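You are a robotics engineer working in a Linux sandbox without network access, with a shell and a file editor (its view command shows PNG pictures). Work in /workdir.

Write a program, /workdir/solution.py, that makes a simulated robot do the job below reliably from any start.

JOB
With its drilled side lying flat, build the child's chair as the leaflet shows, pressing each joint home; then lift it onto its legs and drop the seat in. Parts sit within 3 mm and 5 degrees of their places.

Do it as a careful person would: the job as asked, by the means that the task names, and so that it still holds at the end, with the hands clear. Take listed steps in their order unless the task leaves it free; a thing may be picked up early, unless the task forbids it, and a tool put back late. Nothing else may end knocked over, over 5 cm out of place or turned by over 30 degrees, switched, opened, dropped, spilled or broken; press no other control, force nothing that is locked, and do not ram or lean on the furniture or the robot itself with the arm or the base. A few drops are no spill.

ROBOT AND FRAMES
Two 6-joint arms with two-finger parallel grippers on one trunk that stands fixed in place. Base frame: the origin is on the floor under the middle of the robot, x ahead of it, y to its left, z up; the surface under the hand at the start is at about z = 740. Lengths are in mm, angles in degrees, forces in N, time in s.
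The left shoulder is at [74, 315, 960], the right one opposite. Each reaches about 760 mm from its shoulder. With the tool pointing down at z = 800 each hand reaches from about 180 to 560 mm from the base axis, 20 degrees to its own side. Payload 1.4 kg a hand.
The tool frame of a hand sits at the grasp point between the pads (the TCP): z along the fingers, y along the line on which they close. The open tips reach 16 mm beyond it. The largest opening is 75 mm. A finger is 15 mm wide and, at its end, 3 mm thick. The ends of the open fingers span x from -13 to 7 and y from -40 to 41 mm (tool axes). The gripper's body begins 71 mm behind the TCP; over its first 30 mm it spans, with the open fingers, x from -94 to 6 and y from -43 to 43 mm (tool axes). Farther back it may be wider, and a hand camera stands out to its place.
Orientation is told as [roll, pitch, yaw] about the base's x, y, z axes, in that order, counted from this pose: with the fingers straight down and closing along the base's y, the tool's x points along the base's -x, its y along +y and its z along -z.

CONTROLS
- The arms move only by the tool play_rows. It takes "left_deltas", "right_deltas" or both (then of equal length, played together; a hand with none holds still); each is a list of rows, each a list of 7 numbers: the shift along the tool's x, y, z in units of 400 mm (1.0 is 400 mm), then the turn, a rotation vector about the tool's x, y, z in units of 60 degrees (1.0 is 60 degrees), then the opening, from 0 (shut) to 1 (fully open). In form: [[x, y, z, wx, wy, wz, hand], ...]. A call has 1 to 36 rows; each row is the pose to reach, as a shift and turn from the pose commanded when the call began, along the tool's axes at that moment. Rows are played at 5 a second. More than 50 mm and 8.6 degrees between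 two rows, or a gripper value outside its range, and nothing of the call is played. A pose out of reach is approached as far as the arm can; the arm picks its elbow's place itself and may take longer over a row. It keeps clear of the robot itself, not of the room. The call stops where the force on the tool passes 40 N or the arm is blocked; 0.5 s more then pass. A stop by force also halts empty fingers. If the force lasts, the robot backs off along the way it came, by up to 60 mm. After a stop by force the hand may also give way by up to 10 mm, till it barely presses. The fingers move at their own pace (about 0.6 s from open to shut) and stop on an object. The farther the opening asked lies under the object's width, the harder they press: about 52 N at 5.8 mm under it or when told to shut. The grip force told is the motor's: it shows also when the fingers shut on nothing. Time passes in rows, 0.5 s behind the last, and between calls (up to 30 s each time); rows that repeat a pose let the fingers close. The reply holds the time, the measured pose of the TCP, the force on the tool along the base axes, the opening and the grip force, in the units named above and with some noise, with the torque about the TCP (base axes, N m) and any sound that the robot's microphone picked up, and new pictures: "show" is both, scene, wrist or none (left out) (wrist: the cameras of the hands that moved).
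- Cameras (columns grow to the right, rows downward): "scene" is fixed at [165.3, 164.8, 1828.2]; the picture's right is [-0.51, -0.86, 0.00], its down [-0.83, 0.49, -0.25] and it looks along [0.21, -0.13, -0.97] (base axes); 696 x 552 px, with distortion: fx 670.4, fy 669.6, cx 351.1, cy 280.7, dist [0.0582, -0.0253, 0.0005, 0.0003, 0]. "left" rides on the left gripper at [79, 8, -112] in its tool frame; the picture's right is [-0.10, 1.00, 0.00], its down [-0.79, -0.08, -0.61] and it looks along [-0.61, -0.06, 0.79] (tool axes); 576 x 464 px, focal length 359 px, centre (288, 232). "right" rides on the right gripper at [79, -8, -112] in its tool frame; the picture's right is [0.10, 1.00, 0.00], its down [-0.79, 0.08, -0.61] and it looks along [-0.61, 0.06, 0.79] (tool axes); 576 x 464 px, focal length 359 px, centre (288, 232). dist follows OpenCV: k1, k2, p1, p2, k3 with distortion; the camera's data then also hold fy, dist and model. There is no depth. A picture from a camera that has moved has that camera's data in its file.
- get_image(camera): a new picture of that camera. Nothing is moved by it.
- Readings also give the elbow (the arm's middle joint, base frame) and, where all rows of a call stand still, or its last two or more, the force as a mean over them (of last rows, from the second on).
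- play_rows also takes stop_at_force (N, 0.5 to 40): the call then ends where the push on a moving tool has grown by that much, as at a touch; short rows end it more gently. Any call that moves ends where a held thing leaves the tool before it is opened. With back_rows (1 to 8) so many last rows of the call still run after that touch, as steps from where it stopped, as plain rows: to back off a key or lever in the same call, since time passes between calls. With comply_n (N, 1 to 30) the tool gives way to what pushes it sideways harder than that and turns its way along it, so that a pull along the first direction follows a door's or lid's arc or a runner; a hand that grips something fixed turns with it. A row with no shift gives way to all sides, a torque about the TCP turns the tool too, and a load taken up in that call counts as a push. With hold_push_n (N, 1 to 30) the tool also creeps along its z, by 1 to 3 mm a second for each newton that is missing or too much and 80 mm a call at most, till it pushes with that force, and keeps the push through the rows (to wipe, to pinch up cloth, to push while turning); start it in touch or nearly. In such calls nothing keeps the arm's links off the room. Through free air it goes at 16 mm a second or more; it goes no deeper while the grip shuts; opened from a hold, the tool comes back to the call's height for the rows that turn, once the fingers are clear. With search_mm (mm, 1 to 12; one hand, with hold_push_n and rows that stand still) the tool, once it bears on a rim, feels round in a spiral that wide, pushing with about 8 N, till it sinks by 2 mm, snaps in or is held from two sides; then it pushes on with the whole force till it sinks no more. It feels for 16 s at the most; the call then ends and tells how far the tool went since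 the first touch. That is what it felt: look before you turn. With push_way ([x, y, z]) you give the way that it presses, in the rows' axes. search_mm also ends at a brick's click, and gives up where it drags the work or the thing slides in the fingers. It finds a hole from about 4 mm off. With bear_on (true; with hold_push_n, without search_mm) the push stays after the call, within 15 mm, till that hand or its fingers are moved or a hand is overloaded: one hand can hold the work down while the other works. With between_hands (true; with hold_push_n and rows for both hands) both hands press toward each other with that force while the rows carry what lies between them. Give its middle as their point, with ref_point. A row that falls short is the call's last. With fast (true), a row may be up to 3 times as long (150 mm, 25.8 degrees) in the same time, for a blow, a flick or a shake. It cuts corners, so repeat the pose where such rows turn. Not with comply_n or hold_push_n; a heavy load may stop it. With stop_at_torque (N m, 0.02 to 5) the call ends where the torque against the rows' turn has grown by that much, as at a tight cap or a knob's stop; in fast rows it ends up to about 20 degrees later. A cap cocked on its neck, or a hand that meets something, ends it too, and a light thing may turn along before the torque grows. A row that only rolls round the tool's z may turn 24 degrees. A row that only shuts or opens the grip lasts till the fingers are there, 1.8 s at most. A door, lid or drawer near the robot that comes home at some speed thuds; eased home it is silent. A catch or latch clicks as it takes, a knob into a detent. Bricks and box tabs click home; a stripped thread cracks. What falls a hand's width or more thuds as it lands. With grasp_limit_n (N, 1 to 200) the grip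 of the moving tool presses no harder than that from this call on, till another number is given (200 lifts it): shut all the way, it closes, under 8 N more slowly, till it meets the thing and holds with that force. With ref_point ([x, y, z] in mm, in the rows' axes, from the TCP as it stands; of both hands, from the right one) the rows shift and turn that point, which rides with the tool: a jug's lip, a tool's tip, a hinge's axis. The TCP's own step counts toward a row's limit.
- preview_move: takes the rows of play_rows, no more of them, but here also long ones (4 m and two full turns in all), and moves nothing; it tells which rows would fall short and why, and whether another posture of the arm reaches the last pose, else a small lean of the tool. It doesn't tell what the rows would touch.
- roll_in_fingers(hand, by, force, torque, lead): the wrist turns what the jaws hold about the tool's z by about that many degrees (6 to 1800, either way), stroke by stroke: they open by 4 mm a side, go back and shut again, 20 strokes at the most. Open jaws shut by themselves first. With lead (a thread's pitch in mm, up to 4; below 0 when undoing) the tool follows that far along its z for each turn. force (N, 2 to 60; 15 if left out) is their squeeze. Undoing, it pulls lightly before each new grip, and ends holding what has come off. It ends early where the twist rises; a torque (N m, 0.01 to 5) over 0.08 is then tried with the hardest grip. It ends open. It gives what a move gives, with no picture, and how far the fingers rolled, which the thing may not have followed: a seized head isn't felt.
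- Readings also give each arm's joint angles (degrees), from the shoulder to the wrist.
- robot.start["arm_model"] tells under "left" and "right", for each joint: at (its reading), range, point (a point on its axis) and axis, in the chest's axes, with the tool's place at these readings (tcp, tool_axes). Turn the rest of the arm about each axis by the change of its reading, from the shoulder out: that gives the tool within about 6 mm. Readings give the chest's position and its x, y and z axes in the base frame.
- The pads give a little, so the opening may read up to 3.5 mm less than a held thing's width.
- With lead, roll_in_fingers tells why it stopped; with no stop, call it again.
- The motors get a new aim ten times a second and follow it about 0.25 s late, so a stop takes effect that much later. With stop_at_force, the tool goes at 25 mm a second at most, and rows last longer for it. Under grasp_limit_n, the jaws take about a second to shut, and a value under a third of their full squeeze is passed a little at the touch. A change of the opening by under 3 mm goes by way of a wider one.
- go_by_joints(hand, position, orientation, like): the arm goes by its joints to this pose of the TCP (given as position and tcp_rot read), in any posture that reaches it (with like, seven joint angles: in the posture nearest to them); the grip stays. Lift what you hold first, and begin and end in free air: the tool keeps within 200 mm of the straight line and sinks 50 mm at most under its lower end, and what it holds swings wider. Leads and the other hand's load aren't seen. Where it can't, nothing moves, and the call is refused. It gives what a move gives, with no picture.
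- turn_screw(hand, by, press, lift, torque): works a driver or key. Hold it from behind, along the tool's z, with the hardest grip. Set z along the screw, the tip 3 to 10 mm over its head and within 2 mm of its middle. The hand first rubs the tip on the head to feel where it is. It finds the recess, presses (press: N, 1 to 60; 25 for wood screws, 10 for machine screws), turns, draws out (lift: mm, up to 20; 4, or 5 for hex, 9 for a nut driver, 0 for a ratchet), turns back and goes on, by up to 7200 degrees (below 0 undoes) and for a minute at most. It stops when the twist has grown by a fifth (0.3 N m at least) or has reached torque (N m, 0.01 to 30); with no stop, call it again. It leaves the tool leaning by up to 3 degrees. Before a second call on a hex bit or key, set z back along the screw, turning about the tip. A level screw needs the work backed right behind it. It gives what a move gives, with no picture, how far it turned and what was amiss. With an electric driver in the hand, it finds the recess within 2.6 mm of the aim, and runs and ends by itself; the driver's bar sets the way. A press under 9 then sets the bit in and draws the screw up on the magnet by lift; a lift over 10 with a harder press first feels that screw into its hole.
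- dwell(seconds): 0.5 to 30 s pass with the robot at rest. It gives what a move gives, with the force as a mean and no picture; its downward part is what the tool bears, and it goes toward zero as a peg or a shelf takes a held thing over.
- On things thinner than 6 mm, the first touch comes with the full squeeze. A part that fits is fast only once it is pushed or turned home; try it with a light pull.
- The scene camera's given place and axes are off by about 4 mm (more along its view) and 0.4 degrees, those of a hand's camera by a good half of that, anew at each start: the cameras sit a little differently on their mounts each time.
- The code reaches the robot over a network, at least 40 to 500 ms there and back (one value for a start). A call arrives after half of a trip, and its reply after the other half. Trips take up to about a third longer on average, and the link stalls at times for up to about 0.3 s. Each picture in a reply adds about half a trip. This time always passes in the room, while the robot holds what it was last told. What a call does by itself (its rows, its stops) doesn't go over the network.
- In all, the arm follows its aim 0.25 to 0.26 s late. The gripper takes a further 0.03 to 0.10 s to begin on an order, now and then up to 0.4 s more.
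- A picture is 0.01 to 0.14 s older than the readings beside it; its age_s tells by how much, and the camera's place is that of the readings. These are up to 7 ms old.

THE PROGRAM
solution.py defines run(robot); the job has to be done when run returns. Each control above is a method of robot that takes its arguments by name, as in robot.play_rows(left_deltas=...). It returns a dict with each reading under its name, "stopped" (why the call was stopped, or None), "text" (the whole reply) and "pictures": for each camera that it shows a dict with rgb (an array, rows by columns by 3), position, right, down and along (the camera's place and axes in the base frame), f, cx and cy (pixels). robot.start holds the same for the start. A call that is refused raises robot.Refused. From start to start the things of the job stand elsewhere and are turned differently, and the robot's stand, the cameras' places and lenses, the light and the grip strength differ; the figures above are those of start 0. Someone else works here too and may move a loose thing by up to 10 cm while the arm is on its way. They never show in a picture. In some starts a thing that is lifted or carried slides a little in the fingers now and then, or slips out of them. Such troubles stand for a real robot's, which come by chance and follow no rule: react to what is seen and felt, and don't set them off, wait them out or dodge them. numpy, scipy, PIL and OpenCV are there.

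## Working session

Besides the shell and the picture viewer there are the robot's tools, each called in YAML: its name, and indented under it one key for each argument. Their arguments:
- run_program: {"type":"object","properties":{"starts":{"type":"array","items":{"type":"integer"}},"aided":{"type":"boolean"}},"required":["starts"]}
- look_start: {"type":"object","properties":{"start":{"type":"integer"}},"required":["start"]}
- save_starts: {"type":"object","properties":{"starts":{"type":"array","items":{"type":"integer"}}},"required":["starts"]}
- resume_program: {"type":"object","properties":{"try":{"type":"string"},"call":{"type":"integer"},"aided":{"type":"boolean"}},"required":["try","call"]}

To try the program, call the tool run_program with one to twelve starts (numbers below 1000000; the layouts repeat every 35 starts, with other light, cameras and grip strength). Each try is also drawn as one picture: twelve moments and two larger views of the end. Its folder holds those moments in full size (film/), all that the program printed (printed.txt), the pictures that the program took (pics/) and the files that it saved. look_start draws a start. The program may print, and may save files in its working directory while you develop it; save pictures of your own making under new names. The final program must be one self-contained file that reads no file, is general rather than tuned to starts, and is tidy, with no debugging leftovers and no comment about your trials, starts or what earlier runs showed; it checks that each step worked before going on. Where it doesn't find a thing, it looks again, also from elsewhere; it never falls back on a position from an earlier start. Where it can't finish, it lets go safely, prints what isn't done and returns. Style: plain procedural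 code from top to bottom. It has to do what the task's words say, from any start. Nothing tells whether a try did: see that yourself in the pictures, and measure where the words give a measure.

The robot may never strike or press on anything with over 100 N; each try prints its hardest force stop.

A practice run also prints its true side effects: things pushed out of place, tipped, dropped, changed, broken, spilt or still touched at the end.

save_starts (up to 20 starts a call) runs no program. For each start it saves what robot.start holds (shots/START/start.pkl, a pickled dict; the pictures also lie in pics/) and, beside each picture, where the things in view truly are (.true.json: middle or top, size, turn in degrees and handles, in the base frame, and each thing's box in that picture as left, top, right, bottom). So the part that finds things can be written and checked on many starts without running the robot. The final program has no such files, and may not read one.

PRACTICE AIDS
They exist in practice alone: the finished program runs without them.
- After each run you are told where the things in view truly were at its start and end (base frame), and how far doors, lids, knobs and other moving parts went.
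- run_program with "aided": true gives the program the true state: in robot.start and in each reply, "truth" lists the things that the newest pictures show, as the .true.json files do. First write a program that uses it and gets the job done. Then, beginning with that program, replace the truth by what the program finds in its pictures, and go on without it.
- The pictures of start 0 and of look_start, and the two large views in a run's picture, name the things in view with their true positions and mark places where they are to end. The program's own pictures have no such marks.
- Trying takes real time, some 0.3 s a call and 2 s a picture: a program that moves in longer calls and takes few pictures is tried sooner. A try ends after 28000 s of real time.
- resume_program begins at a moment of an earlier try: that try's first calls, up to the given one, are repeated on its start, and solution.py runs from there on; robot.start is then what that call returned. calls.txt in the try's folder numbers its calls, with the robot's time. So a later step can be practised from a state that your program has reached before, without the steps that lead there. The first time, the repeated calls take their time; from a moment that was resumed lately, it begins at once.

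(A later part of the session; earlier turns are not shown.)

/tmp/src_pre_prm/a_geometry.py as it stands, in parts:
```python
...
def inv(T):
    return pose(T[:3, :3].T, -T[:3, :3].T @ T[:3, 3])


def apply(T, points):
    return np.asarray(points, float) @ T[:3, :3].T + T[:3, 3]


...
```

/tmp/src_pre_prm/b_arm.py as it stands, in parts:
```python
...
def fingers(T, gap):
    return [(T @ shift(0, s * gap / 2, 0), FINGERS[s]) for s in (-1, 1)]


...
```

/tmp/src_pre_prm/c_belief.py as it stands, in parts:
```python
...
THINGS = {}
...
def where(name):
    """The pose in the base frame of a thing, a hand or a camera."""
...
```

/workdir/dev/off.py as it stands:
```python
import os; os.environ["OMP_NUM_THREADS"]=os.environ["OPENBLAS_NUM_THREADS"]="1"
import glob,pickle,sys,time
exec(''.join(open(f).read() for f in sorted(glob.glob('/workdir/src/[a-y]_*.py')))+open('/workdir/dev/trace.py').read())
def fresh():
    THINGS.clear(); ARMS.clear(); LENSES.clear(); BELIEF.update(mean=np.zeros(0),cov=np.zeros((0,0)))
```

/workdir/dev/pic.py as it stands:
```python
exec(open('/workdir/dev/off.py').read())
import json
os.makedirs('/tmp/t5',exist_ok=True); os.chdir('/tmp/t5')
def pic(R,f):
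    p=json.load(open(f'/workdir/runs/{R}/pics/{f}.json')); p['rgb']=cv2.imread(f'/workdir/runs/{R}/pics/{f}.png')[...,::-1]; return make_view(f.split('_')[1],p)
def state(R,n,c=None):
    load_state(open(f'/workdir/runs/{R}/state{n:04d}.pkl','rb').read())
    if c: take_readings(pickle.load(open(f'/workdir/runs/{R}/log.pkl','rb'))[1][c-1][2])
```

View /workdir/v/m.png

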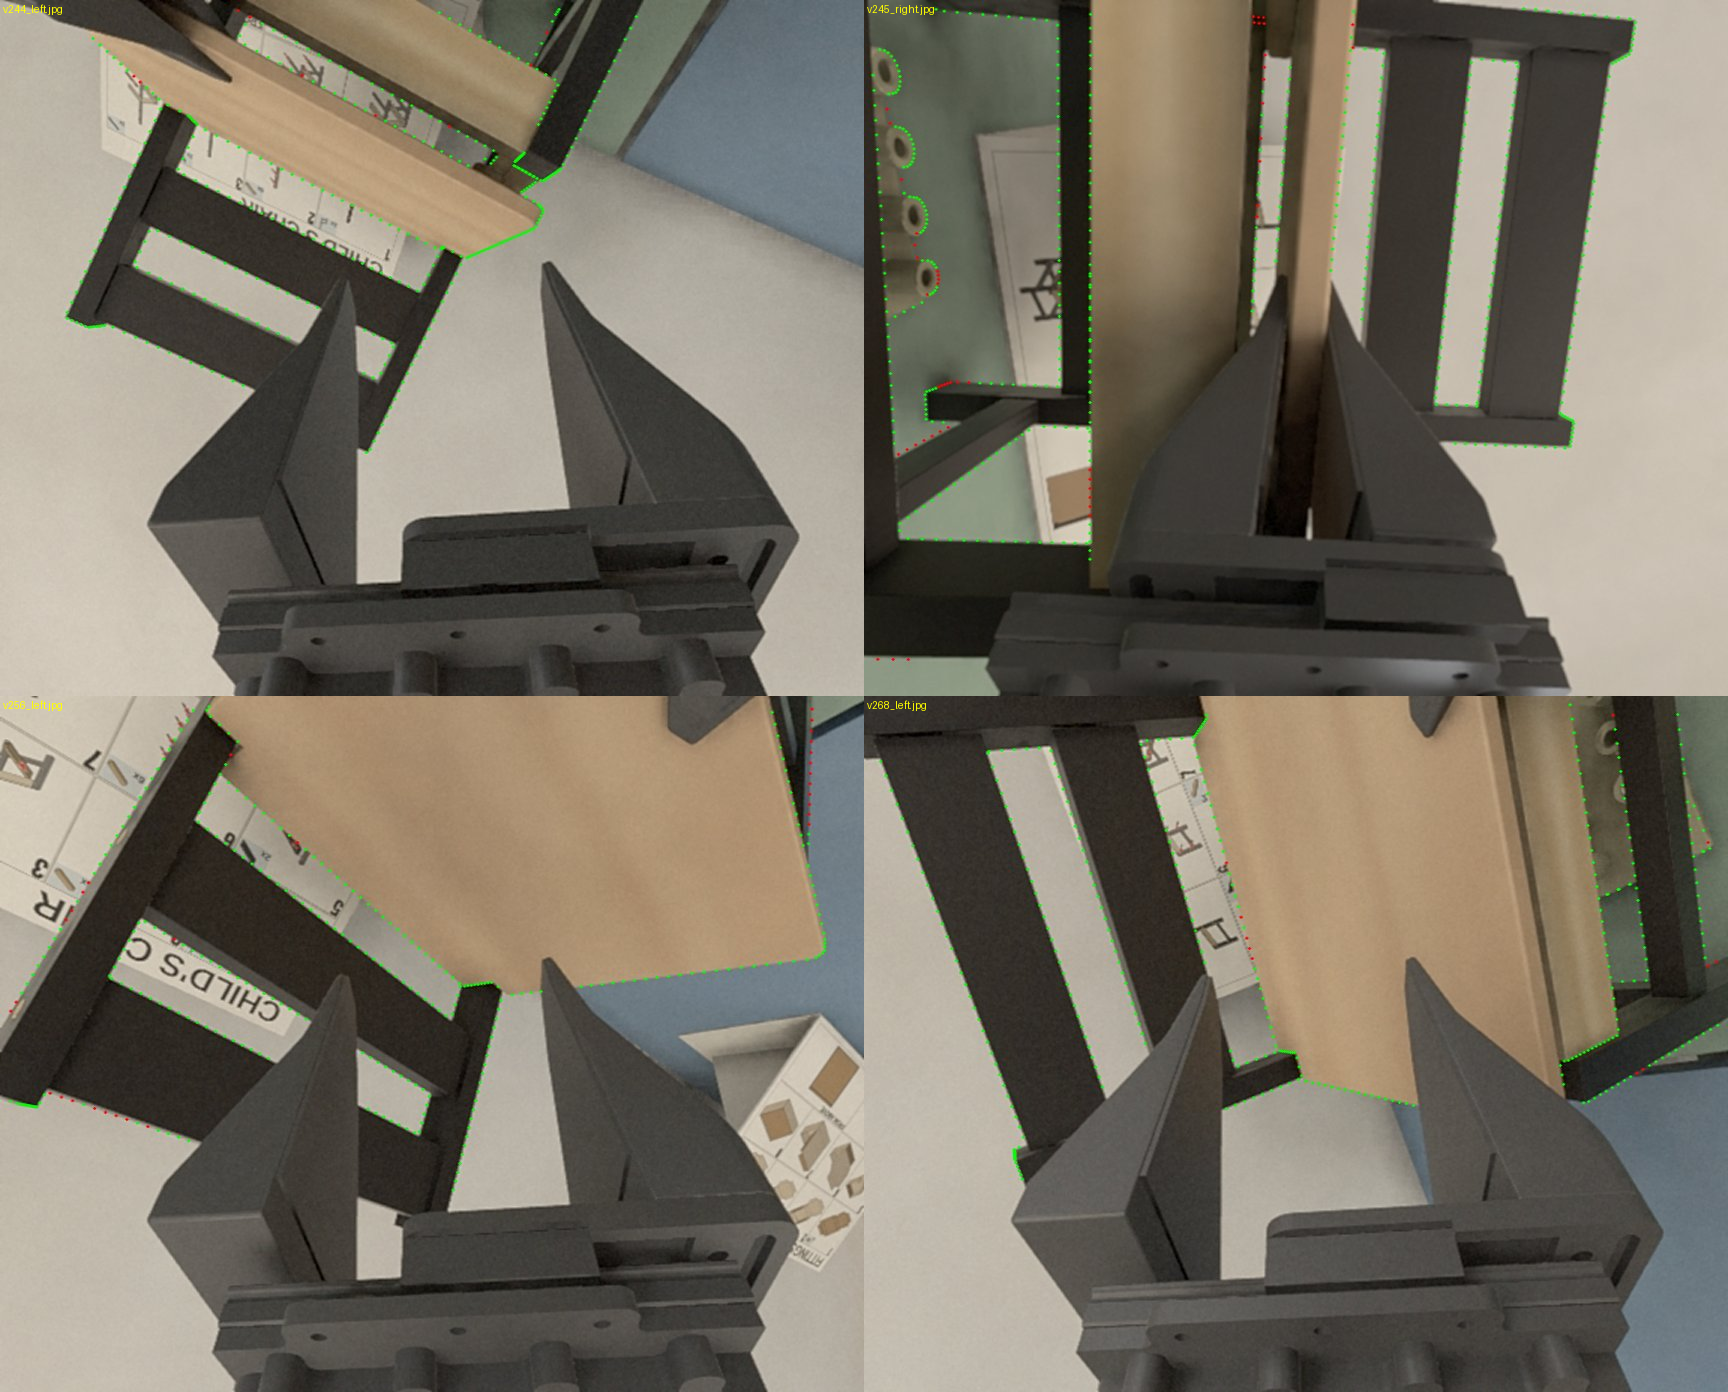

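```bash
cd /workdir && ls runs/028_start64/state05* runs/028_start64/state049*; python3 - <<'E'
exec(open('/workdir/dev/pic.py').read())
state('028_start64',533,540)
T=inv(where('lower'))@where('right'); print(T, inv(THINGS['seat']['T']))
for P,s in fingers(T,9):
    for x in s: print(apply(P,x['corners']).round(0).tolist())
E
grep -h -A12 "plan seat" runs/02[5-8]_*/notes.txt | grep "plan seat" | wc -l
for d in runs/02[5-8]_*; do p=$(grep -m1 "plan seat" $d/notes.txt | sed -E 's/.*plan seat //' | cut -c1-100); s=$(grep -m1 "seat down [0-9]" $d/notes.txt | sed -E 's/.*seat down //' | cut -c1-70); [ -n "$s" ] && echo $(basename $d) $p "=>" $s; done
```

```text
runs/028_start64/state0495.pkl
runs/028_start64/state0513.pkl
runs/028_start64/state0533.pkl
runs/028_start64/state0546.pkl
runs/028_start64/state0556.pkl
runs/028_start64/state0566.pkl
[[  0.01   1.     0.02   6.52]
 [  0.48   0.01  -0.88 104.68]
 [ -0.88   0.02  -0.48 155.01]
 [  0.     0.     0.     1.  ]] [[  -0.48   -0.01    0.88 -100.03]
 [   0.88   -0.      0.48  -36.14]
 [  -0.      1.      0.01   -4.16]
 [   0.      0.      0.      1.  ]]
[[2.0, 94.0, 141.0], [-0.0, 94.0, 141.0], [2.0, 89.0, 151.0], [-0.0, 89.0, 151.0], [2.0, 121.0, 156.0], [-6.0, 121.0, 156.0], [1.0, 103.0, 188.0], [-6.0, 103.0, 188.0]]
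[[2.0, 121.0, 156.0], [-6.0, 121.0, 156.0], [1.0, 103.0, 188.0], [-6.0, 103.0, 188.0], [1.0, 154.0, 174.0], [-23.0, 154.0, 174.0], [0.0, 119.0, 238.0], [-24.0, 119.0, 238.0], [1.0, 169.0, 182.0], [-23.0, 168.0, 181.0], [0.0, 127.0, 258.0], [-24.0, 127.0, 258.0]]
[[1.0, 167.0, 200.0], [1.0, 155.0, 194.0], [39.0, 167.0, 201.0], [39.0, 155.0, 195.0], [1.0, 175.0, 184.0], [1.0, 164.0, 178.0], [39.0, 175.0, 185.0], [39.0, 164.0, 179.0]]
[[11.0, 94.0, 141.0], [14.0, 94.0, 141.0], [11.0, 89.0, 151.0], [14.0, 89.0, 151.0], [11.0, 121.0, 156.0], [18.0, 121.0, 156.0], [10.0, 103.0, 189.0], [18.0, 104.0, 189.0]]
[[11.0, 121.0, 156.0], [18.0, 121.0, 156.0], [10.0, 103.0, 189.0], [18.0, 104.0, 189.0], [10.0, 155.0, 174.0], [34.0, 155.0, 175.0], [9.0, 120.0, 238.0], [33.0, 120.0, 239.0], [10.0, 169.0, 182.0], [34.0, 169.0, 182.0], [9.0, 127.0, 258.0], [33.0, 127.0, 259.0]]
34
026_start36 right 1.54 17 [ 0.91 0. -0.41] [-103. -0. -4.5] [-23. 26. 135. -23. -15. 72.] [ 73. 24. => 6.41 [ 6.56 2.38 -0.07 5.41 2.71 -0.07 5.09 2.54 -0.37] |seat T[4
026_start37 right 1.52 17 [ 0.91 -0.13 -0.4 ] [-103. 35. -4.5] [ 23. 28. 132. -19. 23. -73.] [ 71. 31. => 6.36 [6.46 3.11 0.46 5.71 3.31 0.46 5.52 3.21 0.29] |seat T[473, 77, 9
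026_start39 right 1.47 17 [ 0.91 0. -0.41] [-103. -0. -4.5] [-20. 32. 124. -20. -12. 76.] [ 79. 22. => 6.48 [6.6 2.1 1.15 5.32 2.92 1.14 5.25 2.51 0.43] |seat T[384, 193,
026_start40 right 0.95 17 [ 0.9 0.32 -0.29] [-103. -35. -4.5] [-36. 39. 124. -22. -44. 63.] [ 68. 34. => 7.03 [ 7.14 3.23 -0.27 6.27 3.4 -0.27 6.09 3.31 -0.42] |seat T[4
026_start41 left 1.12 17 [ 0.94 -0.32 -0.1 ] [-103. 35. -4.5] [ -51. 91. 37. -24. -31. -104.] [ 32. => 10.07 [10.1 3.15 -0.16 7.18 3.38 -0.18 8.38 3.26 -0.37] |seat T[
026_start44 right 1.02 17 [ 0.9 0.32 -0.29] [-103. -35. -4.5] [-25. 42. 120. -28. -38. 69.] [ 68. 56. => 12.02 [11.87 4.34 -1.13 7.27 4.14 -1.18 9.69 4.24 -0.98] |seat T[
026_start46 right 0.97 17 [ 0.91 0. -0.41] [-103. -0. -4.5] [ 19. 30. 130. -16. 12. -73.] [ 69. 29. => 7.62 [7.76 2.49 0.83 5.94 2.96 0.82 6.02 2.72 0.41] |seat T[449, 122,
026_start50 right 1.4 17 [ 0.82 0.56 -0.09] [-103. -70. -4.5] [ -31. 58. 112. -55. -64. -104.] [ 60. => 6.36 [6.36 2.5 0.87 5.04 3.13 0.87 5.65 2.81 0.32] |seat T[529, -35,
026_start55 right 1.13 17 [ 0.9 0.32 -0.29] [-103. -35. -4.5] [-29. 36. 132. -32. -40. 68.] [ 69. 40. => 4.57 [ 4.54 4.05 -0. 4.29 3.95 -0. 4.44 4. 0.08] |seat T[4
027_start80 right 0.6 17 [ 0.94 0.32 -0.1 ] [-103. -35. -4.5] [-35. 65. 96. -49. -54. 80.] [ 60. 49. => 7.61 [7.54 2.41 1.01 5.64 3.03 1. 6.65 2.72 0.46] |seat T[570, 174,
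027_start82 right 0.94 17 [ 0.91 -0. -0.41] [-103. 0. -4.5] [ -9. 36. 115. -17. -4. 79.] [ 66. 39. => 7.11 [ 7.18 2.81 -0.35 5.79 3.19 -0.36 6.01 2.99 -0.69] |seat T[5
027_start84 right 1.12 17 [ 0.91 0. -0.41] [-103. -0. -4.5] [-22. 27. 133. -20. -12. 75.] [ 68. 31. => 12.88 [13.11 4.67 -1.3 8.49 4.18 -1.35 9.41 4.42 -0.92] |seat T[
027_start86 left 0.92 17 [ 0.95 -0.32 -0. ] [-103. 35. -4.5] [-47. 84. 65. -61. -26. -92.] [ 37. 36. 1 => 6.68 [6.83 3.59 0.55 6.41 3.89 0.54 5.79 3.74 0.28] |seat T[603, 358,
027_start88 right 1.36 17 [ 0.7 0.72 -0.07] [-103. -70. -4.5] [ -20. 59. 114. -60. -64. -102.] [ 65. => 8.33 [7.61 2.39 1.01 5.4 3.36 1. 7.22 2.87 0.16] |seat T[531, 61, 9
027_start89 left 1.09 17 [ 0.94 -0.32 -0.1 ] [-103. 35. -4.5] [ -50. 90. 38. -25. -31. -104.] [ 33. => 9.97 [10.45 2.42 1.75 7.01 3.68 1.72 5.95 3.03 0.58] |seat T[5
027_start91 left 1.67 17 [ 0.99 -0.13 0. ] [-103. 35. -4.5] [-59. 79. 78. -64. -52. -92.] [ 48. 28. 1 => 7.39 [ 7.61 3.77 -0.61 4.84 3.55 -0.63 4.93 3.66 -0.44] |seat T[4
027_start92 right 1.63 17 [ 0.82 0.5 -0.27] [-103. -35. -4.5] [-32. 41. 123. -20. -53. 55.] [ 73. 52. => 15.25 [15.28 3.91 -0.96 11.11 3.17 -1. 12.87 3.54 -0.34] |seat T[
027_start94 right 1.26 17 [ 0.91 0. -0.41] [-103. 0. -4.5] [ 11. 27. 135. -21. 7. -80.] [ 68. 27. => 5.9 [5.97 1.96 0.65 5.07 2.34 0.65 5.11 2.15 0.31] |seat T[462, 80, 93
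028_start60 right 1.33 17 [ 0.81 0.56 -0.17] [-103. -70. -4.5] [ -29. 42. 131. -45. -60. -112.] [ 72. => 7.01 [7.01 3.84 0.56 6.07 4.08 0.56 6.5 3.96 0.34] |seat T[528, 286,
028_start61 right 0.92 17 [ 0.9 0.32 -0.29] [-103. -35. -4.5] [-24. 44. 117. -24. -36. 70.] [ 65. 56. => 12.32 [11.83 4.57 -1.63 6.75 4.23 -1.69 9.76 4.4 -1.35] |seat T[
028_start62 right 0.97 17 [ 0.9 0.32 -0.29] [-103. -35. -4.5] [-27. 38. 129. -28. -38. 70.] [ 58. 35. => 7.99 [ 8.16 2.95 -0.28 6.76 3.14 -0.29 6.47 3.04 -0.45] |seat T[4
028_start63 right 1.25 17 [ 0.68 0.72 -0.15] [-103. -70. -4.5] [ -22. 47. 118. -39. -66. -109.] [ 66. => 7.68 [ 7.77 2.81 0.43 6.45 3.55 0.43 6.6 3.18 -0.23] |seat T[5
028_start64 right 1.6 17 [ 0.82 0.5 -0.27] [-103. -35. -4.5] [-24. 41. 128. -28. -48. 70.] [ 70. 62. => 15.5 [15.55 1.2 2.29 11.61 3.12 2.24 13.16 2.15 0.57] |seat T[4
028_start67 right 1.17 17 [ 0.86 0.32 -0.39] [-103. -35. -4.5] [-17. 38. 118. -13. -29. 79.] [ 67. 78. => 10.16 [10.2 2.15 0.7 7.24 2.58 0.68 8.42 2.37 0.32] |seat T[
028_start68 right 1.4 17 [ 0.86 0.32 -0.39] [-103. -35. -4.5] [-20. 30. 132. -19. -32. 73.] [ 74. 66. => 7.98 [ 8. 2.87 -0.16 5.53 3.15 -0.18 6.56 3.01 -0.42] |seat T[4
028_start69 right 1.04 17 [ 0.94 0.32 -0.1 ] [-103. -35. -4.5] [-38. 61. 109. -56. -55. 75.] [ 65. 47. => 8.99 [ 8.99 4.52 -0.29 6.07 4.25 -0.31 7.47 4.38 -0.07] |seat T[5
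```

```bash
cd /workdir && for d in runs/028_start6[0-37-9]; do echo == $d; grep -E "seat (down [0-9]|tipped|eased|left|pushed)|heard" $d/notes.txt | tail -7 | grep -v "snap" | cut -c1-200; done
```

```text
== runs/028_start60
[1725s c479] seat down 7.01 [7.01 3.84 0.56 6.07 4.08 0.56 6.5  3.96 0.34] |seat T[528, 286, 934] y-110 t0 d[ 4.5 -0.7 11.6]
[1731s c481] seat tipped [-2.72  4.57  0.34 -1.78  4.56  0.33 14.34  3.84  0.27] |seat T[528, 286, 936] y-109 t5 d[ 4.7 -0.6 10.6]
[1736s c483] seat eased [ 1.13  3.62 -0.53  1.29  3.07 -0.53 10.71  3.1  -0.05] |seat T[529, 286, 932] y-110 t2 d[ 4.6 -0.3 13.9]
[1740s c486] seat left [-3.63 -1.04  0.15 -0.08  0.1   0.08] |seat T[528, 285, 928] y-109 t0 d[ 5.4 -1.  11.2] |lower T[573, 396, 940] y-19 t90 d[ 6.1 -0.9  0. ]
[1778s c495] seat pushed 1.0 [-1.3   0.2  -0.15 -0.04  0.13  0.55] |seat T[530, 285, 928] y-109 t0 d[ 5.3 -0.6 11.1] |lower T[573, 396, 940] y-19 t90 d[ 5.2 -0.7  0.2]
== runs/028_start61
[1776s c528] seat down 12.32 [11.83  4.57 -1.63  6.75  4.23 -1.69  9.76  4.4  -1.35] |seat T[538, 276, 937] y-100 t1 d[ 5.6  0.5 11.5]
[1787s c530] seat down 10.09 [9.84 2.77 1.14 4.92 3.07 1.08 7.6  2.92 0.85] |seat T[539, 273, 935] y-100 t1 d[ 5.5  0.9 11.5]
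[1793s c532] seat tipped [-1.88  4.21 -0.88 -1.73  4.09 -0.88 15.27  3.38 -0.79] |seat T[539, 274, 937] y-100 t5 d[ 5.4  1.9 10.2]
[1798s c534] seat eased [-0.77  2.16 -0.71 -0.36  1.62 -0.71  9.44  1.62 -0.25] |seat T[541, 274, 932] y-100 t2 d[ 5.2  1.2 12.3]
[1802s c537] seat left [-3.99 -0.52 -0.56 -0.03 -0.28 -0.37] |seat T[537, 273, 928] y-100 t0 d[ 5.6  1.6 10.4] |lower T[564, 391, 940] y-10 t90 d[ 5.   0.3 -0.2]
[1830s c544] seat pushed 0.97 [-0.6  -0.23 -0.81  0.15 -0.21  0.23] |seat T[541, 274, 928] y-100 t0 d[ 4.4  0.5 10.1] |lower T[564, 391, 940] y-10 t90 d[ 4.5  0.5 -0.3]
== runs/028_start62
[1639s c505] seat down 7.99 [ 8.16  2.95 -0.28  6.76  3.14 -0.29  6.47  3.04 -0.45] |seat T[473, 270, 934] y-73 t0 d[-1.7 -1.8 11.8]
[1646s c507] seat tipped [-1.46  3.19  0.73 -1.59  3.76  0.73 15.34  2.73  0.24] |seat T[473, 269, 937] y-73 t5 d[-1.1 -1.5 10.4]
[1650s c509] seat eased [-1.02  2.96 -1.08 -1.09  2.8  -1.08  9.06  2.61 -0.94] |seat T[474, 270, 931] y-73 t2 d[-2.4 -1.  12.9]
[1654s c512] seat left [-4.28 -1.34  0.39 -0.01  0.12  0.03] |seat T[472, 268, 928] y-73 t0 d[-1.8 -2.  11.4] |lower T[442, 384, 940] y17 t90 d[-2.1 -1.4  0. ]
[1680s c519] seat pushed 0.97 [-1.52  0.45 -0.7  -0.06 -0.34 -0.75] |seat T[474, 270, 928] y-73 t0 d[-1.3 -1.  10.3] |lower T[443, 385, 940] y17 t90 d[-2.5 -1.9  0. ]
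== runs/028_start63
[1558s c494] seat down 7.68 [ 7.77  2.81  0.43  6.45  3.55  0.43  6.6   3.18 -0.23] |seat T[577, 339, 934] y-101 t0 d[-1.4 -3.3 12. ]
[1564s c496] seat tipped [-2.44  3.51  1.03 -1.72  4.1   1.03 14.48  3.08  0.46] |seat T[577, 338, 936] y-101 t5 d[-1.4 -2.9 10.9]
[1569s c498] seat eased [-1.67  4.8  -0.17 -2.19  4.21 -0.17  7.82  4.25  0.37] |seat T[577, 338, 931] y-101 t2 d[-2.4 -2.2 12. ]
[1572s c501] seat left [-4.31 -0.99  0.27 -0.08  0.1  -0.22] |seat T[576, 337, 928] y-101 t0 d[-1.7 -2.4 11.4] |lower T[605, 454, 940] y-11 t90 d[-1.  -2.9  0. ]
[1605s c509] seat pushed 0.97 [-0.1  -0.71  0.06 -0.05  0.13 -0.09] |seat T[580, 337, 928] y-101 t0 d[-1.1 -2.9 11.2] |lower T[605, 454, 940] y-11 t90 d[-0.9 -2.9 -0. ]
== runs/028_start67
[1554s c465] seat down 10.16 [10.2   2.15  0.7   7.24  2.58  0.68  8.42  2.37  0.32] |seat T[550, 327, 936] y-100 t1 d[ 1.8 -3.6 11.6]
[1560s c467] seat tipped [-3.14  2.89  1.03 -2.68  3.27  1.03 13.65  2.35  0.66] |seat T[551, 327, 936] y-100 t5 d[ 0.8 -3.9  9.9]
[1564s c469] seat eased [-2.41  2.75 -0.23 -1.26  2.59 -0.23  8.02  2.41 -0.14] |seat T[551, 327, 931] y-100 t2 d[ 1.  -2.9 12. ]
[1568s c472] seat left [-3.97 -1.04 -0.04 -0.03 -0.02 -0.07] |seat T[548, 327, 928] y-100 t0 d[ 2.3 -3.8 11.1] |lower T[575, 444, 940] y-10 t90 d[ 2.2 -3.7  0.1]
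[1594s c480] seat pushed 0.92 [-1.66 -0.39 -0.2   0.2  -0.29  0.4 ] |seat T[552, 327, 928] y-100 t0 d[ 1.  -4.3 11. ] |lower T[575, 444, 940] y-10 t90 d[ 3.  -4.5  0.2]
== runs/028_start68
[1704s c466] seat down 7.98 [ 8.    2.87 -0.16  5.53  3.15 -0.18  6.56  3.01 -0.42] |seat T[468, 349, 934] y-97 t1 d[ 2.3 -1.2 11.8]
[1711s c468] seat tipped [-2.89  2.81  0.74 -2.72  3.04  0.74 13.75  2.2   0.53] |seat T[468, 348, 936] y-97 t4 d[ 3.1 -1.2 10. ]
[1716s c470] seat eased [-1.1   4.28 -1.95 -0.48  3.61 -1.96  9.08  3.69 -1.4 ] |seat T[468, 349, 932] y-97 t2 d[ 1.9  0.2 12.1]
[1720s c473] seat left [-4.13 -0.73  0.03 -0.11 -0.05 -0.14] |seat T[467, 348, 928] y-97 t0 d[ 1.6 -1.7 11.2] |lower T[487, 466, 940] y-7 t90 d[ 2.7 -1.7  0.1]
[1749s c481] seat pushed 1.0 [-1.44  0.17 -0.4  -0.05 -0.06  0.41] |seat T[470, 349, 928] y-96 t0 d[ 1.9 -2.  10.8] |lower T[487, 466, 940] y-7 t90 d[ 3.1 -1.5  0.1]
== runs/028_start69
[1826s c529] seat down 8.99 [ 8.99  4.52 -0.29  6.07  4.25 -0.31  7.47  4.38 -0.07] |seat T[527, 179, 935] y-111 t1 d[-4.6 -4.2 11.6]
[1831s c531] seat tipped [-1.5   3.22  0.02 -1.5   3.2   0.02 15.17  2.48  0.04] |seat T[529, 178, 936] y-111 t5 d[-4.8 -4.  11.4]
[1836s c533] seat eased [ 0.8   3.13 -0.88  1.04  2.96 -0.88 10.68  2.8  -0.75] |seat T[529, 178, 932] y-111 t3 d[-4.8 -3.1 13.7]
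[1839s c536] seat left [-5.02 -1.33  0.23  0.   -0.02 -0.04] |seat T[526, 178, 928] y-111 t0 d[-4.1 -3.7 11.3] |lower T[575, 288, 940] y-21 t90 d[-2.2 -4.5  0. ]
[1872s c544] seat pushed 0.98 [-1.43 -0.47 -0.83  0.26 -0.16  0.67] |seat T[529, 178, 928] y-111 t0 d[-4.5 -4.3 10.2] |lower T[575, 288, 940] y-21 t90 d[-3.2 -4.6 -0. ]
```

```bash
cd /workdir && grep -v -E "cand" runs/028_start65/notes.txt | sed -n '/STEP fit_rail (4/,$p' | cut -c1-220 | head -75
```

```text
[984s c285] STEP fit_rail (4,)
[984s c285] plan rail 4 right 1.58 17 [ 0.71  0.   -0.71] [0. 0. 0.] [ -9.  30. 113.  29. -45.  98.] [-48.  22. 145. -25. -31. -38.]
[994s c286]   view 148 right 4 rail 4:0.55
[998s c287] ease right [-0.32 -0.61  0.21] [ 0.01 -0.08  0.02 -0.07  0.09 -0.09] bias [-0.   -0.05  0.19 -0.25  0.03  0.06] F [ 0.  -0.7  0.1]
[998s c287]   view 149 right 4 rail 4:0.47
[998s c287] SETBACK fit_rail (4,) rail 4 is not where it was
[998s c287] CHECKPOINT setback
[1000s c288] REVIEW ['rail 4']
[1004s c290]   view 150 scene 17 
[1009s c291]   view 151 right 1 
[1016s c292]   view 152 right 2 rail 4:0.60
[1016s c292] found again rail 4 True [ 330.58 -503.28  763.98] [ 330.1  -503.46  764.  ] |rail 4 T[337, -504, 764] y-91 t90 d[-6.9  0.5  0. ]
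[1016s c292] plan rail 4 right 1.97 17 [ 0.71  0.   -0.71] [0. 0. 0.] [ -9.  31. 112.  31. -45.  96.] [-48.  22. 145. -25. -31. -38.]
[1030s c294]   view 153 right 4 rail 4:0.62
[1034s c295] ease right [-0.63  0.18 -0.69] [-0.05  0.17 -0.19  0.38 -0.08 -0.1 ] bias [ 0.02 -0.05  0.05 -0.11  0.02  0.03] F [-0.4  0.4 -0.9]
[1034s c295]   view 154 right 4 rail 4:0.60
[1034s c295] doubt [0.68 0.17 0.22]
[1038s c296] ease right [ 0.54 -1.58  0.46] [-0.13  0.1  -0.2  -0.08 -0.16 -0.02] bias [ 0.03 -0.06  0.08 -0.09  0.04  0.03] F [ 0.   0.7 -3.4]
[1039s c297] grasped rail 4 17.5 |rail 4 T[337, -505, 764] y-91 t90 d[-6.4  1.9  0. ]
[1042s c298]   view 155 right 4 seat:0.42 rail 4:0.81
[1042s c298] lifted |rail 4 T[336, -504, 812] y-91 t90 d[-6.3  5.1 -0. ] [ 329.82 -502.92  811.88] [ 0.2  0.9 -2.4] (array([ 0.53,  0.37, -0.25]), np.float64(1.026432))
[1056s c300]   view 156 right 7 rail 4:0.87 rail 5:0.51
[1064s c301]   view 157 left 8 rail 4:0.49
[1064s c301] SLID rail 4 [np.float64(0.99)]
[1064s c301]   view 158 left 8 rail 4:0.99
[1068s c302] ease right [-0.3  -0.36  0.43] [-0.06  0.04  0.03  0.05 -0.28 -0.11] bias [ 0.06 -0.08  0.07 -0.12  0.18  0.08] F [ 0.6  0.  -0.7]
[1068s c302]   view 159 right 4 rail 4:0.28
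[1068s c302] SLID rail 4 [np.float64(1.0)]
[1068s c302]   view 160 right 6 seat:0.58 rail 4:1.00 rail 5:0.66
[1068s c303]   view 161 left 8 rail 4:0.69 dowel 1:0.41
[1068s c303] look [  6.7  -12.54   4.87] [0.43 0.35 1.  ] |rail 4 T[453, -208, 900] y167 t2 d[-1.7 -3.6  3. ] |lower T[371, -119, 749] y-89 t0 d[-5.3  1.4  0.2]
[1075s c304] ease right [ 0.06 -0.53  0.33] [-0.09 -0.16  0.1  -0.02  0.17  0.26] bias [ 0.1   0.    0.02 -0.11  0.1  -0.04] F [-0.4  1.9  0.1]
[1075s c304]   view 162 right 7 seat:0.36 rail 4:1.00
[1075s c305]   view 163 left 8 rail 4:0.66 dowel 1:0.27
[1075s c305] look [-0.18 -0.53 -0.27] [0.34 0.28 0.69] |rail 4 T[454, -208, 898] y166 t6 d[-1.6 -5.2  0.9] |lower T[371, -119, 749] y-89 t0 d[-5.3  1.4  0.2]
[1079s c306] ease right [ 0.09 -0.13  0.3 ] [ 0.05 -0.03 -0.02  0.   -0.01 -0.08] bias [ 0.1   0.    0.02 -0.11  0.1  -0.04] F [ 0.7 -0.3 -0.9]
[1079s c306] entered [ 0.27 -0.14  9.31] |rail 4 T[454, -208, 883] y166 t6 d[-1.9 -4.6  1.5]
[1082s c307] ease right [ 0.65  0.36 -0.08] [ 0.16  0.1  -0.15 -0.1  -0.   -0.09] bias [ 0.1   0.    0.02 -0.11  0.1  -0.04] F [ 2.3 -1.4 -1.4]
[1082s c307] entered [ 1.    0.31 -2.06] |rail 4 T[454, -207, 871] y166 t6 d[-1.3 -5.1  2.1]
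[1086s c309]   view 164 right 7 rail 4:0.29
[1086s c309] left {'snap': False, 'pop': False} [ 0.    0.    0.    0.    0.   75.12] |- |lower T[371, -119, 749] y-89 t0 d[-5.4  0.8  0.2]
[1086s c309] SETBACK fit_rail (4,) rail 4 is not where it was
[1086s c309] CHECKPOINT setback
[1090s c310] REVIEW ['lower']
[1100s c313]   view 165 scene 16 rail 4:0.16
[1108s c314]   view 166 right 11 rail 4:0.11
[1123s c315]   view 167 right 14 rail 4:0.41
[1123s c315] found again lower True [ 365.71 -117.49  749.21] [ 365.92 -117.75  748.99] |lower T[371, -119, 749] y-89 t0 d[-5.1  1.2 -0. ]
[1123s c315] plan rail 4 right 1.14 17 [ 0.34  0.   -0.94] [  0.   0. 102.] [ 10.  25.  76.  69. -19. -65.] [13. 19. 84. 55.  4. 11.]
[1130s c316]   view 168 right 14 rail 4:0.33
[1130s c316] SETBACK fit_rail (4,) rail 4 is not where it was
[1130s c316] CHECKPOINT setback
[1130s c316] REVIEW ['lower']
[1138s c318]   view 169 scene 16 rail 4:0.23
[1145s c319]   view 170 right 13 rail 4:0.13 rail 5:0.25
[1162s c320]   view 171 right 7 rail 4:0.18
[1162s c320] found again lower True [ 365.83 -117.5   749.  ] [ 365.93 -117.63  749.03] |lower T[371, -119, 749] y-89 t0 d[-5.1  1.4  0. ]
[1162s c320] plan rail 4 right 0.96 17 [ 0.34  0.   -0.94] [  0.   0. 102.] [ 10.  24.  76.  69. -19. -65.] [13. 19. 84. 55.  4. 11.]
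[1171s c321]   view 172 right 14 rail 4:0.29
[1171s c321] SETBACK fit_rail (4,) rail 4 is not where it was
[1171s c321] CHECKPOINT setback
[1171s c321] REVIEW ['lower']
[1178s c323]   view 173 scene 16 rail 4:0.18
[1185s c324]   view 174 right 8 rail 4:0.26
[1201s c325]   view 175 right 12 rail 4:0.27
[1201s c325] found again lower True [ 365.8  -117.52  749.02] [ 365.7  -117.93  749.01] |lower T[371, -119, 749] y-89 t0 d[-5.3  1.1  0. ]
[1201s c325] plan rail 4 right 1.62 17 [ 0.64  0.   -0.77] [  0.   0. 102.] [  2.  18.  88.  58. -39. -69.] [ 15.   3. 110.  26.   9.  11.]
[1208s c326]   view 176 right 14 rail 4:0.12 rail 2:0.31
[1208s c326] SETBACK fit_rail (4,) rail 4 is not where it was
[1208s c326] CHECKPOINT setback
[1208s c326] REVIEW ['lower']
[1215s c328]   view 177 scene 16 rail 4:0.35
[1222s c329]   view 178 right 15 rail 4:0.21 dowel 1:0.17
[1234s c330]   view 179 right 16 rail 4:0.42
[1234s c330] found again lower True [ 365.86 -117.49  749.08] [ 365.73 -117.63  749.  ] |lower T[371, -119, 749] y-89 t0 d[-5.3  1.4  0. ]
```

```bash
cd /workdir && R=runs/028_start65; python3 dev/mont.py v/m.png 3 0.75 $R/v154_right.jpg $R/v156_right.jpg $R/v157_left.jpg $R/v158_left.jpg $R/v159_right.jpg $R/v160_right.jpg $R/v161_left.jpg $R/v162_right.jpg $R/v163_left.jpg; cat src/d_vision.py
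```

```text
# ---------------------------------------------------------------- seeing

FINGER_EDGES = np.array([[(7, 2.93, 9.2), (7, 6.51, -10.82)], [(7, 9.23, -18.48), (7, 21.17, -46.93)],
                         [(-44.2, 1.48, -30.29), (-26.27, 0.25, -10.71)]])
FINGER_SHADOW = 18
SEARCH_STAGES = (((1.3, 7), (0.5, 5)), ((0.6, 5), (0.25, 4), (0.1, 3)))


def above(x, limit, softness):
    return 0.5 + 0.5 * np.tanh((x - limit) / softness)


def sorted_pixels(camera, rgb):
    """Sorts the pixels by their colour relative to the green mat's."""
    logs = np.log(cv2.GaussianBlur(rgb.astype(np.float32), (0, 0), 0.9) + 6)
    tones = np.dstack([logs.mean(2), logs[..., 0] - logs[..., 1], logs[..., 1] - logs[..., 2]])
    lens, few = LENSES[camera], tones[::3, ::3].reshape(-1, 3)
    if lens["mat"] is None:
        green = few[(few[:, 2] - few[:, 1] > 0.22) & (few[:, 2] > -0.02)]
    else:
        green = few[(np.abs(few - lens["mat"]) < (0.7, 0.05, 0.06)).all(1)]
    if len(green) > 1500 or lens["mat"] is None:
        lens["mat"] = np.r_[np.percentile(green[:, 0], 60), np.median(green[:, 1:], axis=0)]
    light, red, yellow = np.moveaxis(tones - lens["mat"].astype(np.float32), 2, 0)
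    mat = (1 - above(red, 0.085, 0.04)) * above(light, -1.05, 0.15)
    pale = above(red + yellow, 0.23, 0.06) * (1 - mat) * above(light, -0.95, 0.15)
    dark = (1 - mat) * (1 - pale) * above(-light, 0.5, 0.15)
    dull = np.maximum(dark, 0.55 * (1 - mat) * (1 - pale) * above(-light, -0.15, 0.15))
    wood = pale * above(red + yellow, 0.37, 0.04)
    return {"rgb": rgb, "kinds": np.dstack([1 - mat, dark, pale, wood, dull]), "green": (mat > 0.5) & (np.abs(yellow) < 0.1)}


def make_view(camera, picture):
    view = {"camera": camera, "f": np.array([picture["f"], picture.get("fy", picture["f"])]),
            "dist": picture.get("dist", np.zeros(5)), "centre": np.array([picture["cx"], picture["cy"]]) - 0.5,
            "T": where(camera + " camera"), **sorted_pixels(camera, picture["rgb"])}
    rows, columns = view["rgb"].shape[:2]
    pixels = np.dstack(np.meshgrid(np.arange(3.5, columns, 8), np.arange(3.5, rows, 8)))
    rays = np.dstack([(pixels - view["centre"]) / view["f"], np.ones(pixels.shape[:2])])
    rays[..., :2] += (pixels - project(view, rays)) / view["f"]
    robot = present_arm("left") + present_arm("right") + [(np.eye(4), TRUNK)]
    met = np.isfinite(cast(robot, view["T"][:3, 3], rays.reshape(-1, 3) @ view["T"][:3, :3].T)[0])
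    view["hidden"] = cv2.resize(grown(met.reshape(rays.shape[:2]), 1).astype(np.uint8), (columns, rows)) > 0
    return view


def project(view, points):
    x, y = points[..., 0] / points[..., 2], points[..., 1] / points[..., 2]
    k1, k2, p1, p2, k3 = view["dist"]
    r = x * x + y * y
    s = 1 + r * (k1 + r * (k2 + r * k3)) + BELIEF["mean"][LENSES[view["camera"]]["at"]][0]
    return view["centre"] + view["f"] * np.stack([x * s + 2 * p1 * x * y + p2 * (r + 2 * x * x),
                                                  y * s + p1 * (r + 2 * y * y) + 2 * p2 * x * y], -1)


def in_picture(view, points):
    ahead = (points[..., 2] > 60) & (np.abs(points[..., :2]).max(-1) < points[..., 2])
    pixels = project(view, np.where(ahead[..., None], points, 1))
    return ahead & (pixels > 5).all(-1) & (pixels < np.array(view["rgb"].shape[1::-1]) - 6).all(-1), pixels


def sample(image, pixels):
    return cv2.remap(image, pixels.astype(np.float32), None, cv2.INTER_LINEAR, borderMode=cv2.BORDER_REPLICATE)


def cast(shapes, eye, rays):
    """For each ray: at what multiple of its length it first meets a solid, and that solid's colour."""
    depth, colour = np.full(len(rays), np.inf), np.full(len(rays), MAT)
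    units = rays / np.linalg.norm(rays, axis=1)[:, None]
    for T, solids in shapes:
        local_eye = apply(inv(T), eye)
        for s in solids:
            to = apply(T, s["middle"]) - eye
            beside = to @ to - s["radius"] ** 2
            near = np.flatnonzero(units @ to > np.sqrt(beside)) if beside > 0 else np.arange(len(rays))
            rate = (s["planes"][:, :3] @ T[:3, :3].T) @ rays[near].T + 1e-12
            t = -(s["planes"][:, :3] @ local_eye + s["planes"][:, 3])[:, None] / rate
            enter, leave = np.where(rate < 0, t, -np.inf).max(0), np.where(rate > 0, t, np.inf).min(0)
            hit = (enter < leave) & (enter > 0) & (enter < depth[near])
            depth[near[hit]], colour[near[hit]] = enter[hit], s["colour"]
    return depth, colour


def edge_points(name, eye, focal):
    """Rows of point, direction, colour and weight along the edges of a thing that face the eye."""
    rows = []
    for s in THINGS[name]["solids"]:
        if s["colour"] == OTHER:
            continue
        facing = (s["planes"][:, :3] @ eye + s["planes"][:, 3] > 0)[s["edges"][:, 2:]].sum(1)
        p, q = s["corners"][s["edges"][(facing == 1) | (facing == 2) & (len(s["planes"]) == 6), :2].T]
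        length = np.linalg.norm(q - p, axis=1)
        pixels = length * focal / np.maximum(np.linalg.norm((p + q) / 2 - eye, axis=1), 120)
        counts = (pixels / np.clip(pixels / 12, 3, 7)).astype(int) + 1
        k = np.repeat(np.arange(len(p)), counts)
        t = (np.arange(len(k)) - (np.cumsum(counts) - counts)[k] + 0.5) / counts[k]
        t /= t + (1 - t) * np.clip(np.linalg.norm(q - eye, axis=1) / np.linalg.norm(p - eye, axis=1), 0.4, 2.5)[k]
        rows.append(np.c_[p[k] + t[:, None] * (q - p)[k], ((q - p) / length[:, None])[k], np.full(len(k), s["colour"]),
                          (np.minimum(pixels / 8, np.sqrt(pixels / 8)) / counts)[k]])
    return np.vstack(rows)


def outline(view, names):
    """The points of these things at which the picture should show a change of colour."""
    camera = where(view["camera"] + " camera")
    rows = []
    for k, name in enumerate(names):
        M = inv(camera) @ where(name)
        E = edge_points(name, inv(M)[:3, 3], view["f"][0])
        if is_dowel(name) and THINGS[name]["parent"] in ARMS:
            E = E[apply(THINGS[name]["T"], E[:, :3])[:, 2] > FINGER_SHADOW]
        rows.append(np.c_[apply(M, E[:, :3]), E[:, 3:6] @ M[:3, :3].T, E[:, 6:], np.full(len(E), k)])
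    E = np.vstack(rows)
    E = E[in_picture(view, E[:, :3])[0]]
    X = E[:, :3]
    pixels = project(view, X)
    normals = (project(view, X + E[:, 3:6]) - pixels)[:, ::-1] * (1, -1)
    normals /= np.linalg.norm(normals, axis=1)[:, None] + 1e-9
    aside = np.pad(normals, ((0, 0), (0, 1))) * X[:, 2:] / view["f"][0]
    rays = np.vstack([X + k * aside for k in (0, -3, -0.2, 0.2, 3, -6, 6)]) @ camera[:3, :3].T
    shapes = [(where(n), THINGS[n]["solids"]) for n in bodies() if n != "room"] + present_arm("left") + present_arm("right")
    depth, colour = (a.reshape(7, -1) for a in cast(shapes, camera[:3, 3], rays))
    own = colour == E[:, 6]
    beyond = np.where(own[2], colour[3], colour[2])
    good = ((depth[0] > 1 - 0.5 / X[:, 2]) & (colour[1] == colour[2]) & (colour[3] == colour[4]) & (own[2] != own[3])
            & (colour != OTHER).all(0) & ((E[:, 6] != CARD) | (beyond == MAT)))
    normals[own[3]] *= -1
    kind = np.where(E[:, 6] == DARK, 4, np.where(beyond == CARD, 3, 2))
    found = {"X": X, "pixels": pixels, "normals": normals, "kind": kind, "weight": E[:, 7], "owner": E[:, 8].astype(int)}
    return {key: value[good] for key, value in found.items()}


def pixel_rates(view, X, ways):
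    """How far points move in the picture, along the given ways, with a small motion in the camera's frame."""
    g = np.c_[ways, -(ways * X[:, :2]).sum(1) / X[:, 2]] * view["f"][0] / X[:, 2:]
    return np.c_[g, np.cross(X, g)]


def find_edges(view, pixels, normals, kind, reach):
    """How far along each normal the colour kind ends, and whether such an end was found."""
    t = np.arange(-2 * reach - 8, 2 * reach + 9) / 2
    lines = pixels[:, None] + t[:, None] * normals[:, None]
    along, each = (normals[:, ::-1] * (1, -1))[:, None], np.arange(len(pixels))
    own = sample(view["kinds"], lines)[each, :, kind]
    rgb = view["rgb"].astype(np.float32)
    rgb = np.mean([sample(rgb, lines + k * along) for k in (-1.5, -0.5, 0.5, 1.5)], axis=0)
    fit = own[:, 3:-13] * (1 - own[:, 13:-3])
    slope = np.linalg.norm(rgb[:, 10:-6] - rgb[:, 6:-10], axis=2)
    slope = np.minimum(slope / (slope * (fit > 0.3) + 1e-3).max(1)[:, None], 1)
    best = (np.minimum(fit, 0.5) * (0.5 + slope) * (1 - 0.3 * (t[8:-8] / reach) ** 2)).argmax(1)
    around = rgb[each[:, None], best[:, None] + np.arange(17)]
    change = around[:, 12:15].mean(1) - around[:, 2:5].mean(1)
    steep = np.einsum("ntc,nc->nt", around[:, 4:-2] - around[:, 2:-4], change)
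    steep = np.maximum(steep - 0.3 * steep.max(1)[:, None], 0)
    return t[best + 8] + steep @ np.arange(-2.5, 3, 0.5) / (steep.sum(1) + 1e-9), fit[each, best] > 0.3


def rough_match(view, line, root, unsure, stages):
    """Tries random changes of the unknowns, root @ z, and gives the z whose outline fits best."""
    some = np.argsort(RANDOM.random(len(unsure)) / np.minimum(unsure, 5) ** 2)[:220]
    X, pixels, normals, kind, owner, weight = (line[key][some] for key in ("X", "pixels", "normals", "kind", "owner", "weight"))
    motion = root[:-3].reshape(-1, 6, root.shape[1])[owner]
    rates = np.stack([np.einsum("ni,nij->jn", pixel_rates(view, X, np.tile(way, (len(X), 1))), motion)
                      for way in np.eye(2)], -1)
    best, each = np.zeros((1, root.shape[1])), np.arange(len(X))
    for width, step in stages:
        tries = np.repeat(best, 1500 // len(best), axis=0)
        tries = np.vstack([best, tries + width * RANDOM.normal(size=tries.shape) * RANDOM.uniform(0.2, 1.3, (len(tries), 1))])
        at = pixels + np.tensordot(tries, rates, 1)
        inside, outside = (sample(view["kinds"], at + s * step * normals)[:, each, kind] for s in (-1, 1))
        best = tries[np.argsort(-(inside * (1 - outside)) @ weight)[:12]]
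    return best[0]


def match(view, names):
    """Fits the unknowns to a picture. Gives the new mean and covariance, for each thing in sight the
    share of its outline that was found, and the things that took a random search. The belief is left as it was."""
    prior, cov = BELIEF["mean"].copy(), BELIEF["cov"]
    camera, lens = view["camera"] + " camera", LENSES[view["camera"]]["at"]
    result, rough = (prior, cov, {}), []
    for round_ in range(9):
        line = outline(view, names)
        n = len(line["X"])
        if n < 6:
            break
        into, own = adjoint(inv(where(camera))), sensitivity(camera)
        G = np.vstack([into @ (sensitivity(name) - own) for name in names] + [np.eye(len(prior))[lens]])
        S = G @ cov @ G.T
        A = np.zeros((n, len(G)))
        A[np.arange(n)[:, None], 6 * line["owner"][:, None] + np.arange(6)] = pixel_rates(view, line["X"], line["normals"])
        A[:, -3:] = np.c_[((line["pixels"] - view["centre"]) * line["normals"]).sum(1), line["kind"] == 4, line["kind"] < 4]
        unsure = np.sqrt(((A @ S) * A).sum(1))
        if round_ == 0:
            reach = int(np.clip(3 * np.sort(unsure)[-4] + 2, 4, 14))
            rough = [name for k, name in enumerate(names) if (unsure[line["owner"] == k] > 5).sum() > 3]
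        if rough and round_ < 2:
            values, vectors = np.linalg.eigh(S)
            values, vectors = values[values > 1e-11], vectors[:, values > 1e-11]
            z = rough_match(view, line, vectors * np.sqrt(values), unsure, SEARCH_STAGES[round_])
            BELIEF["mean"] = BELIEF["mean"] + cov @ G.T @ (vectors / np.sqrt(values)) @ z
            continue
        offsets, found = find_edges(view, line["pixels"], line["normals"], line["kind"], reach)
        offsets -= A[:, -2:] @ BELIEF["mean"][lens][1:]
        misfit, total = offsets, offsets + A @ G @ (BELIEF["mean"] - prior)
        noise = np.hypot(0.45, 0.15 * view["f"][0] / line["X"][:, 2])
        for k in range(8):
            w = found * line["weight"] / noise ** 2 / (1 + (misfit / np.maximum(reach / 1.5 ** k, 1.5 * noise)) ** 2) ** 2
            H = A.T @ (A * w[:, None])
            gain = np.linalg.inv(np.eye(len(S)) + H @ S)
            pull = gain @ (A.T @ (w * total))
            misfit = total - A @ S @ pull
        BELIEF["mean"] = prior + cov @ G.T @ pull
        hits = found & (np.abs(misfit) < 2.5 * noise)
        result = (BELIEF["mean"], cov - cov @ G.T @ gain @ H @ G @ cov,
                  {name: np.r_[hits[line["owner"] == k], 1, 1].mean() for k, name in enumerate(names) if (line["owner"] == k).sum() >= 6})
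        moved = np.percentile(np.abs(offsets - misfit), 98)
        if reach <= 4 and moved < 2:
            break
        reach = int(np.clip(2 * moved, max(reach // 2, 3), reach))
    BELIEF["mean"] = prior
    return *result, rough


def best_match(view, names):
    """Tries again where a fit that hangs on chance leaves something unexplained."""
    fits = [match(view, names)]
    while len(fits) < 3 and any(fits[-1][2].get(name, 0) < 0.75 for name in fits[-1][3]):
        fits.append(match(view, names))
    return max(fits, key=lambda fit: sum(share - 0.5 for share in fit[2].values()))[:3]


def adopt(mean, cov):
    BELIEF.update(mean=mean, cov=(cov + cov.T) / 2)
    for thing in THINGS.values():
        thing["T"] = thing["T"] @ twist(mean[thing["at"]])
        mean[thing["at"]] = 0


def track(view, names=None):
    """Learns from the things that the picture shows about where they are expected.
    Gives the share of each one's outline that was found."""
    names, shares = names or parts_known(), {}
    while names:
        mean, cov, seen = best_match(view, names)
        shares.update(seen)
        poor = [name for name in seen if seen[name] < 0.5]
        if all(is_dowel(name) and THINGS[name]["parent"] not in ARMS for name in poor) and len(poor) < len(seen):
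            adopt(mean, cov)
            break
        names = [name for name in seen if name not in poor and not (is_dowel(name) and THINGS[name]["parent"] in poor)]
    view["T"] = where(view["camera"] + " camera")
    for name in shares:
        THINGS[name]["suspect"] |= shares[name] < 0.15 and THINGS[name]["parent"] is None
    trace_view(view, shares)  #DEV
    return shares


def sight_fingers(view):
    """Finds how a hand's camera sits on its mount from the outline of the fingers."""
    hand = view["camera"]
    prior, cov, at = BELIEF["mean"].copy(), BELIEF["cov"], THINGS[hand + " camera"]["at"]
    lines = np.array([(np.linspace(a, b, 12)[::s] + (0, ARMS[hand]["gap"] / 2, 0)) * (1, s, 1)
                      for s in (-1, 1) for a, b in FINGER_EDGES])
    for reach in (18, 12, 8, 5, 3, 3):
        X = apply(inv(where(hand + " camera")) @ where(hand), lines)
        pixels = project(view, X)
        normals = np.repeat((pixels[:, -1] - pixels[:, 0])[:, ::-1] * (1, -1), 12, axis=0)
        normals /= np.linalg.norm(normals, axis=1)[:, None]
        offsets, found = find_edges(view, pixels.reshape(-1, 2), normals, np.zeros(len(normals), int), reach)
        A = -pixel_rates(view, X.reshape(-1, 3), normals)[found]
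        noise = np.diag(0.6 * (1 + (offsets[found] * 4 / reach) ** 2))
        gain = cov[:, at] @ A.T @ np.linalg.inv(A @ cov[at, at] @ A.T + noise)
        BELIEF["mean"] = prior + gain @ (offsets[found] + A @ BELIEF["mean"][at])
    if (found & (np.abs(offsets) < 0.7)).sum() >= 30:
        adopt(BELIEF["mean"], cov - gain @ A @ cov[at])
        return True
    BELIEF["mean"] = prior
    return False
```

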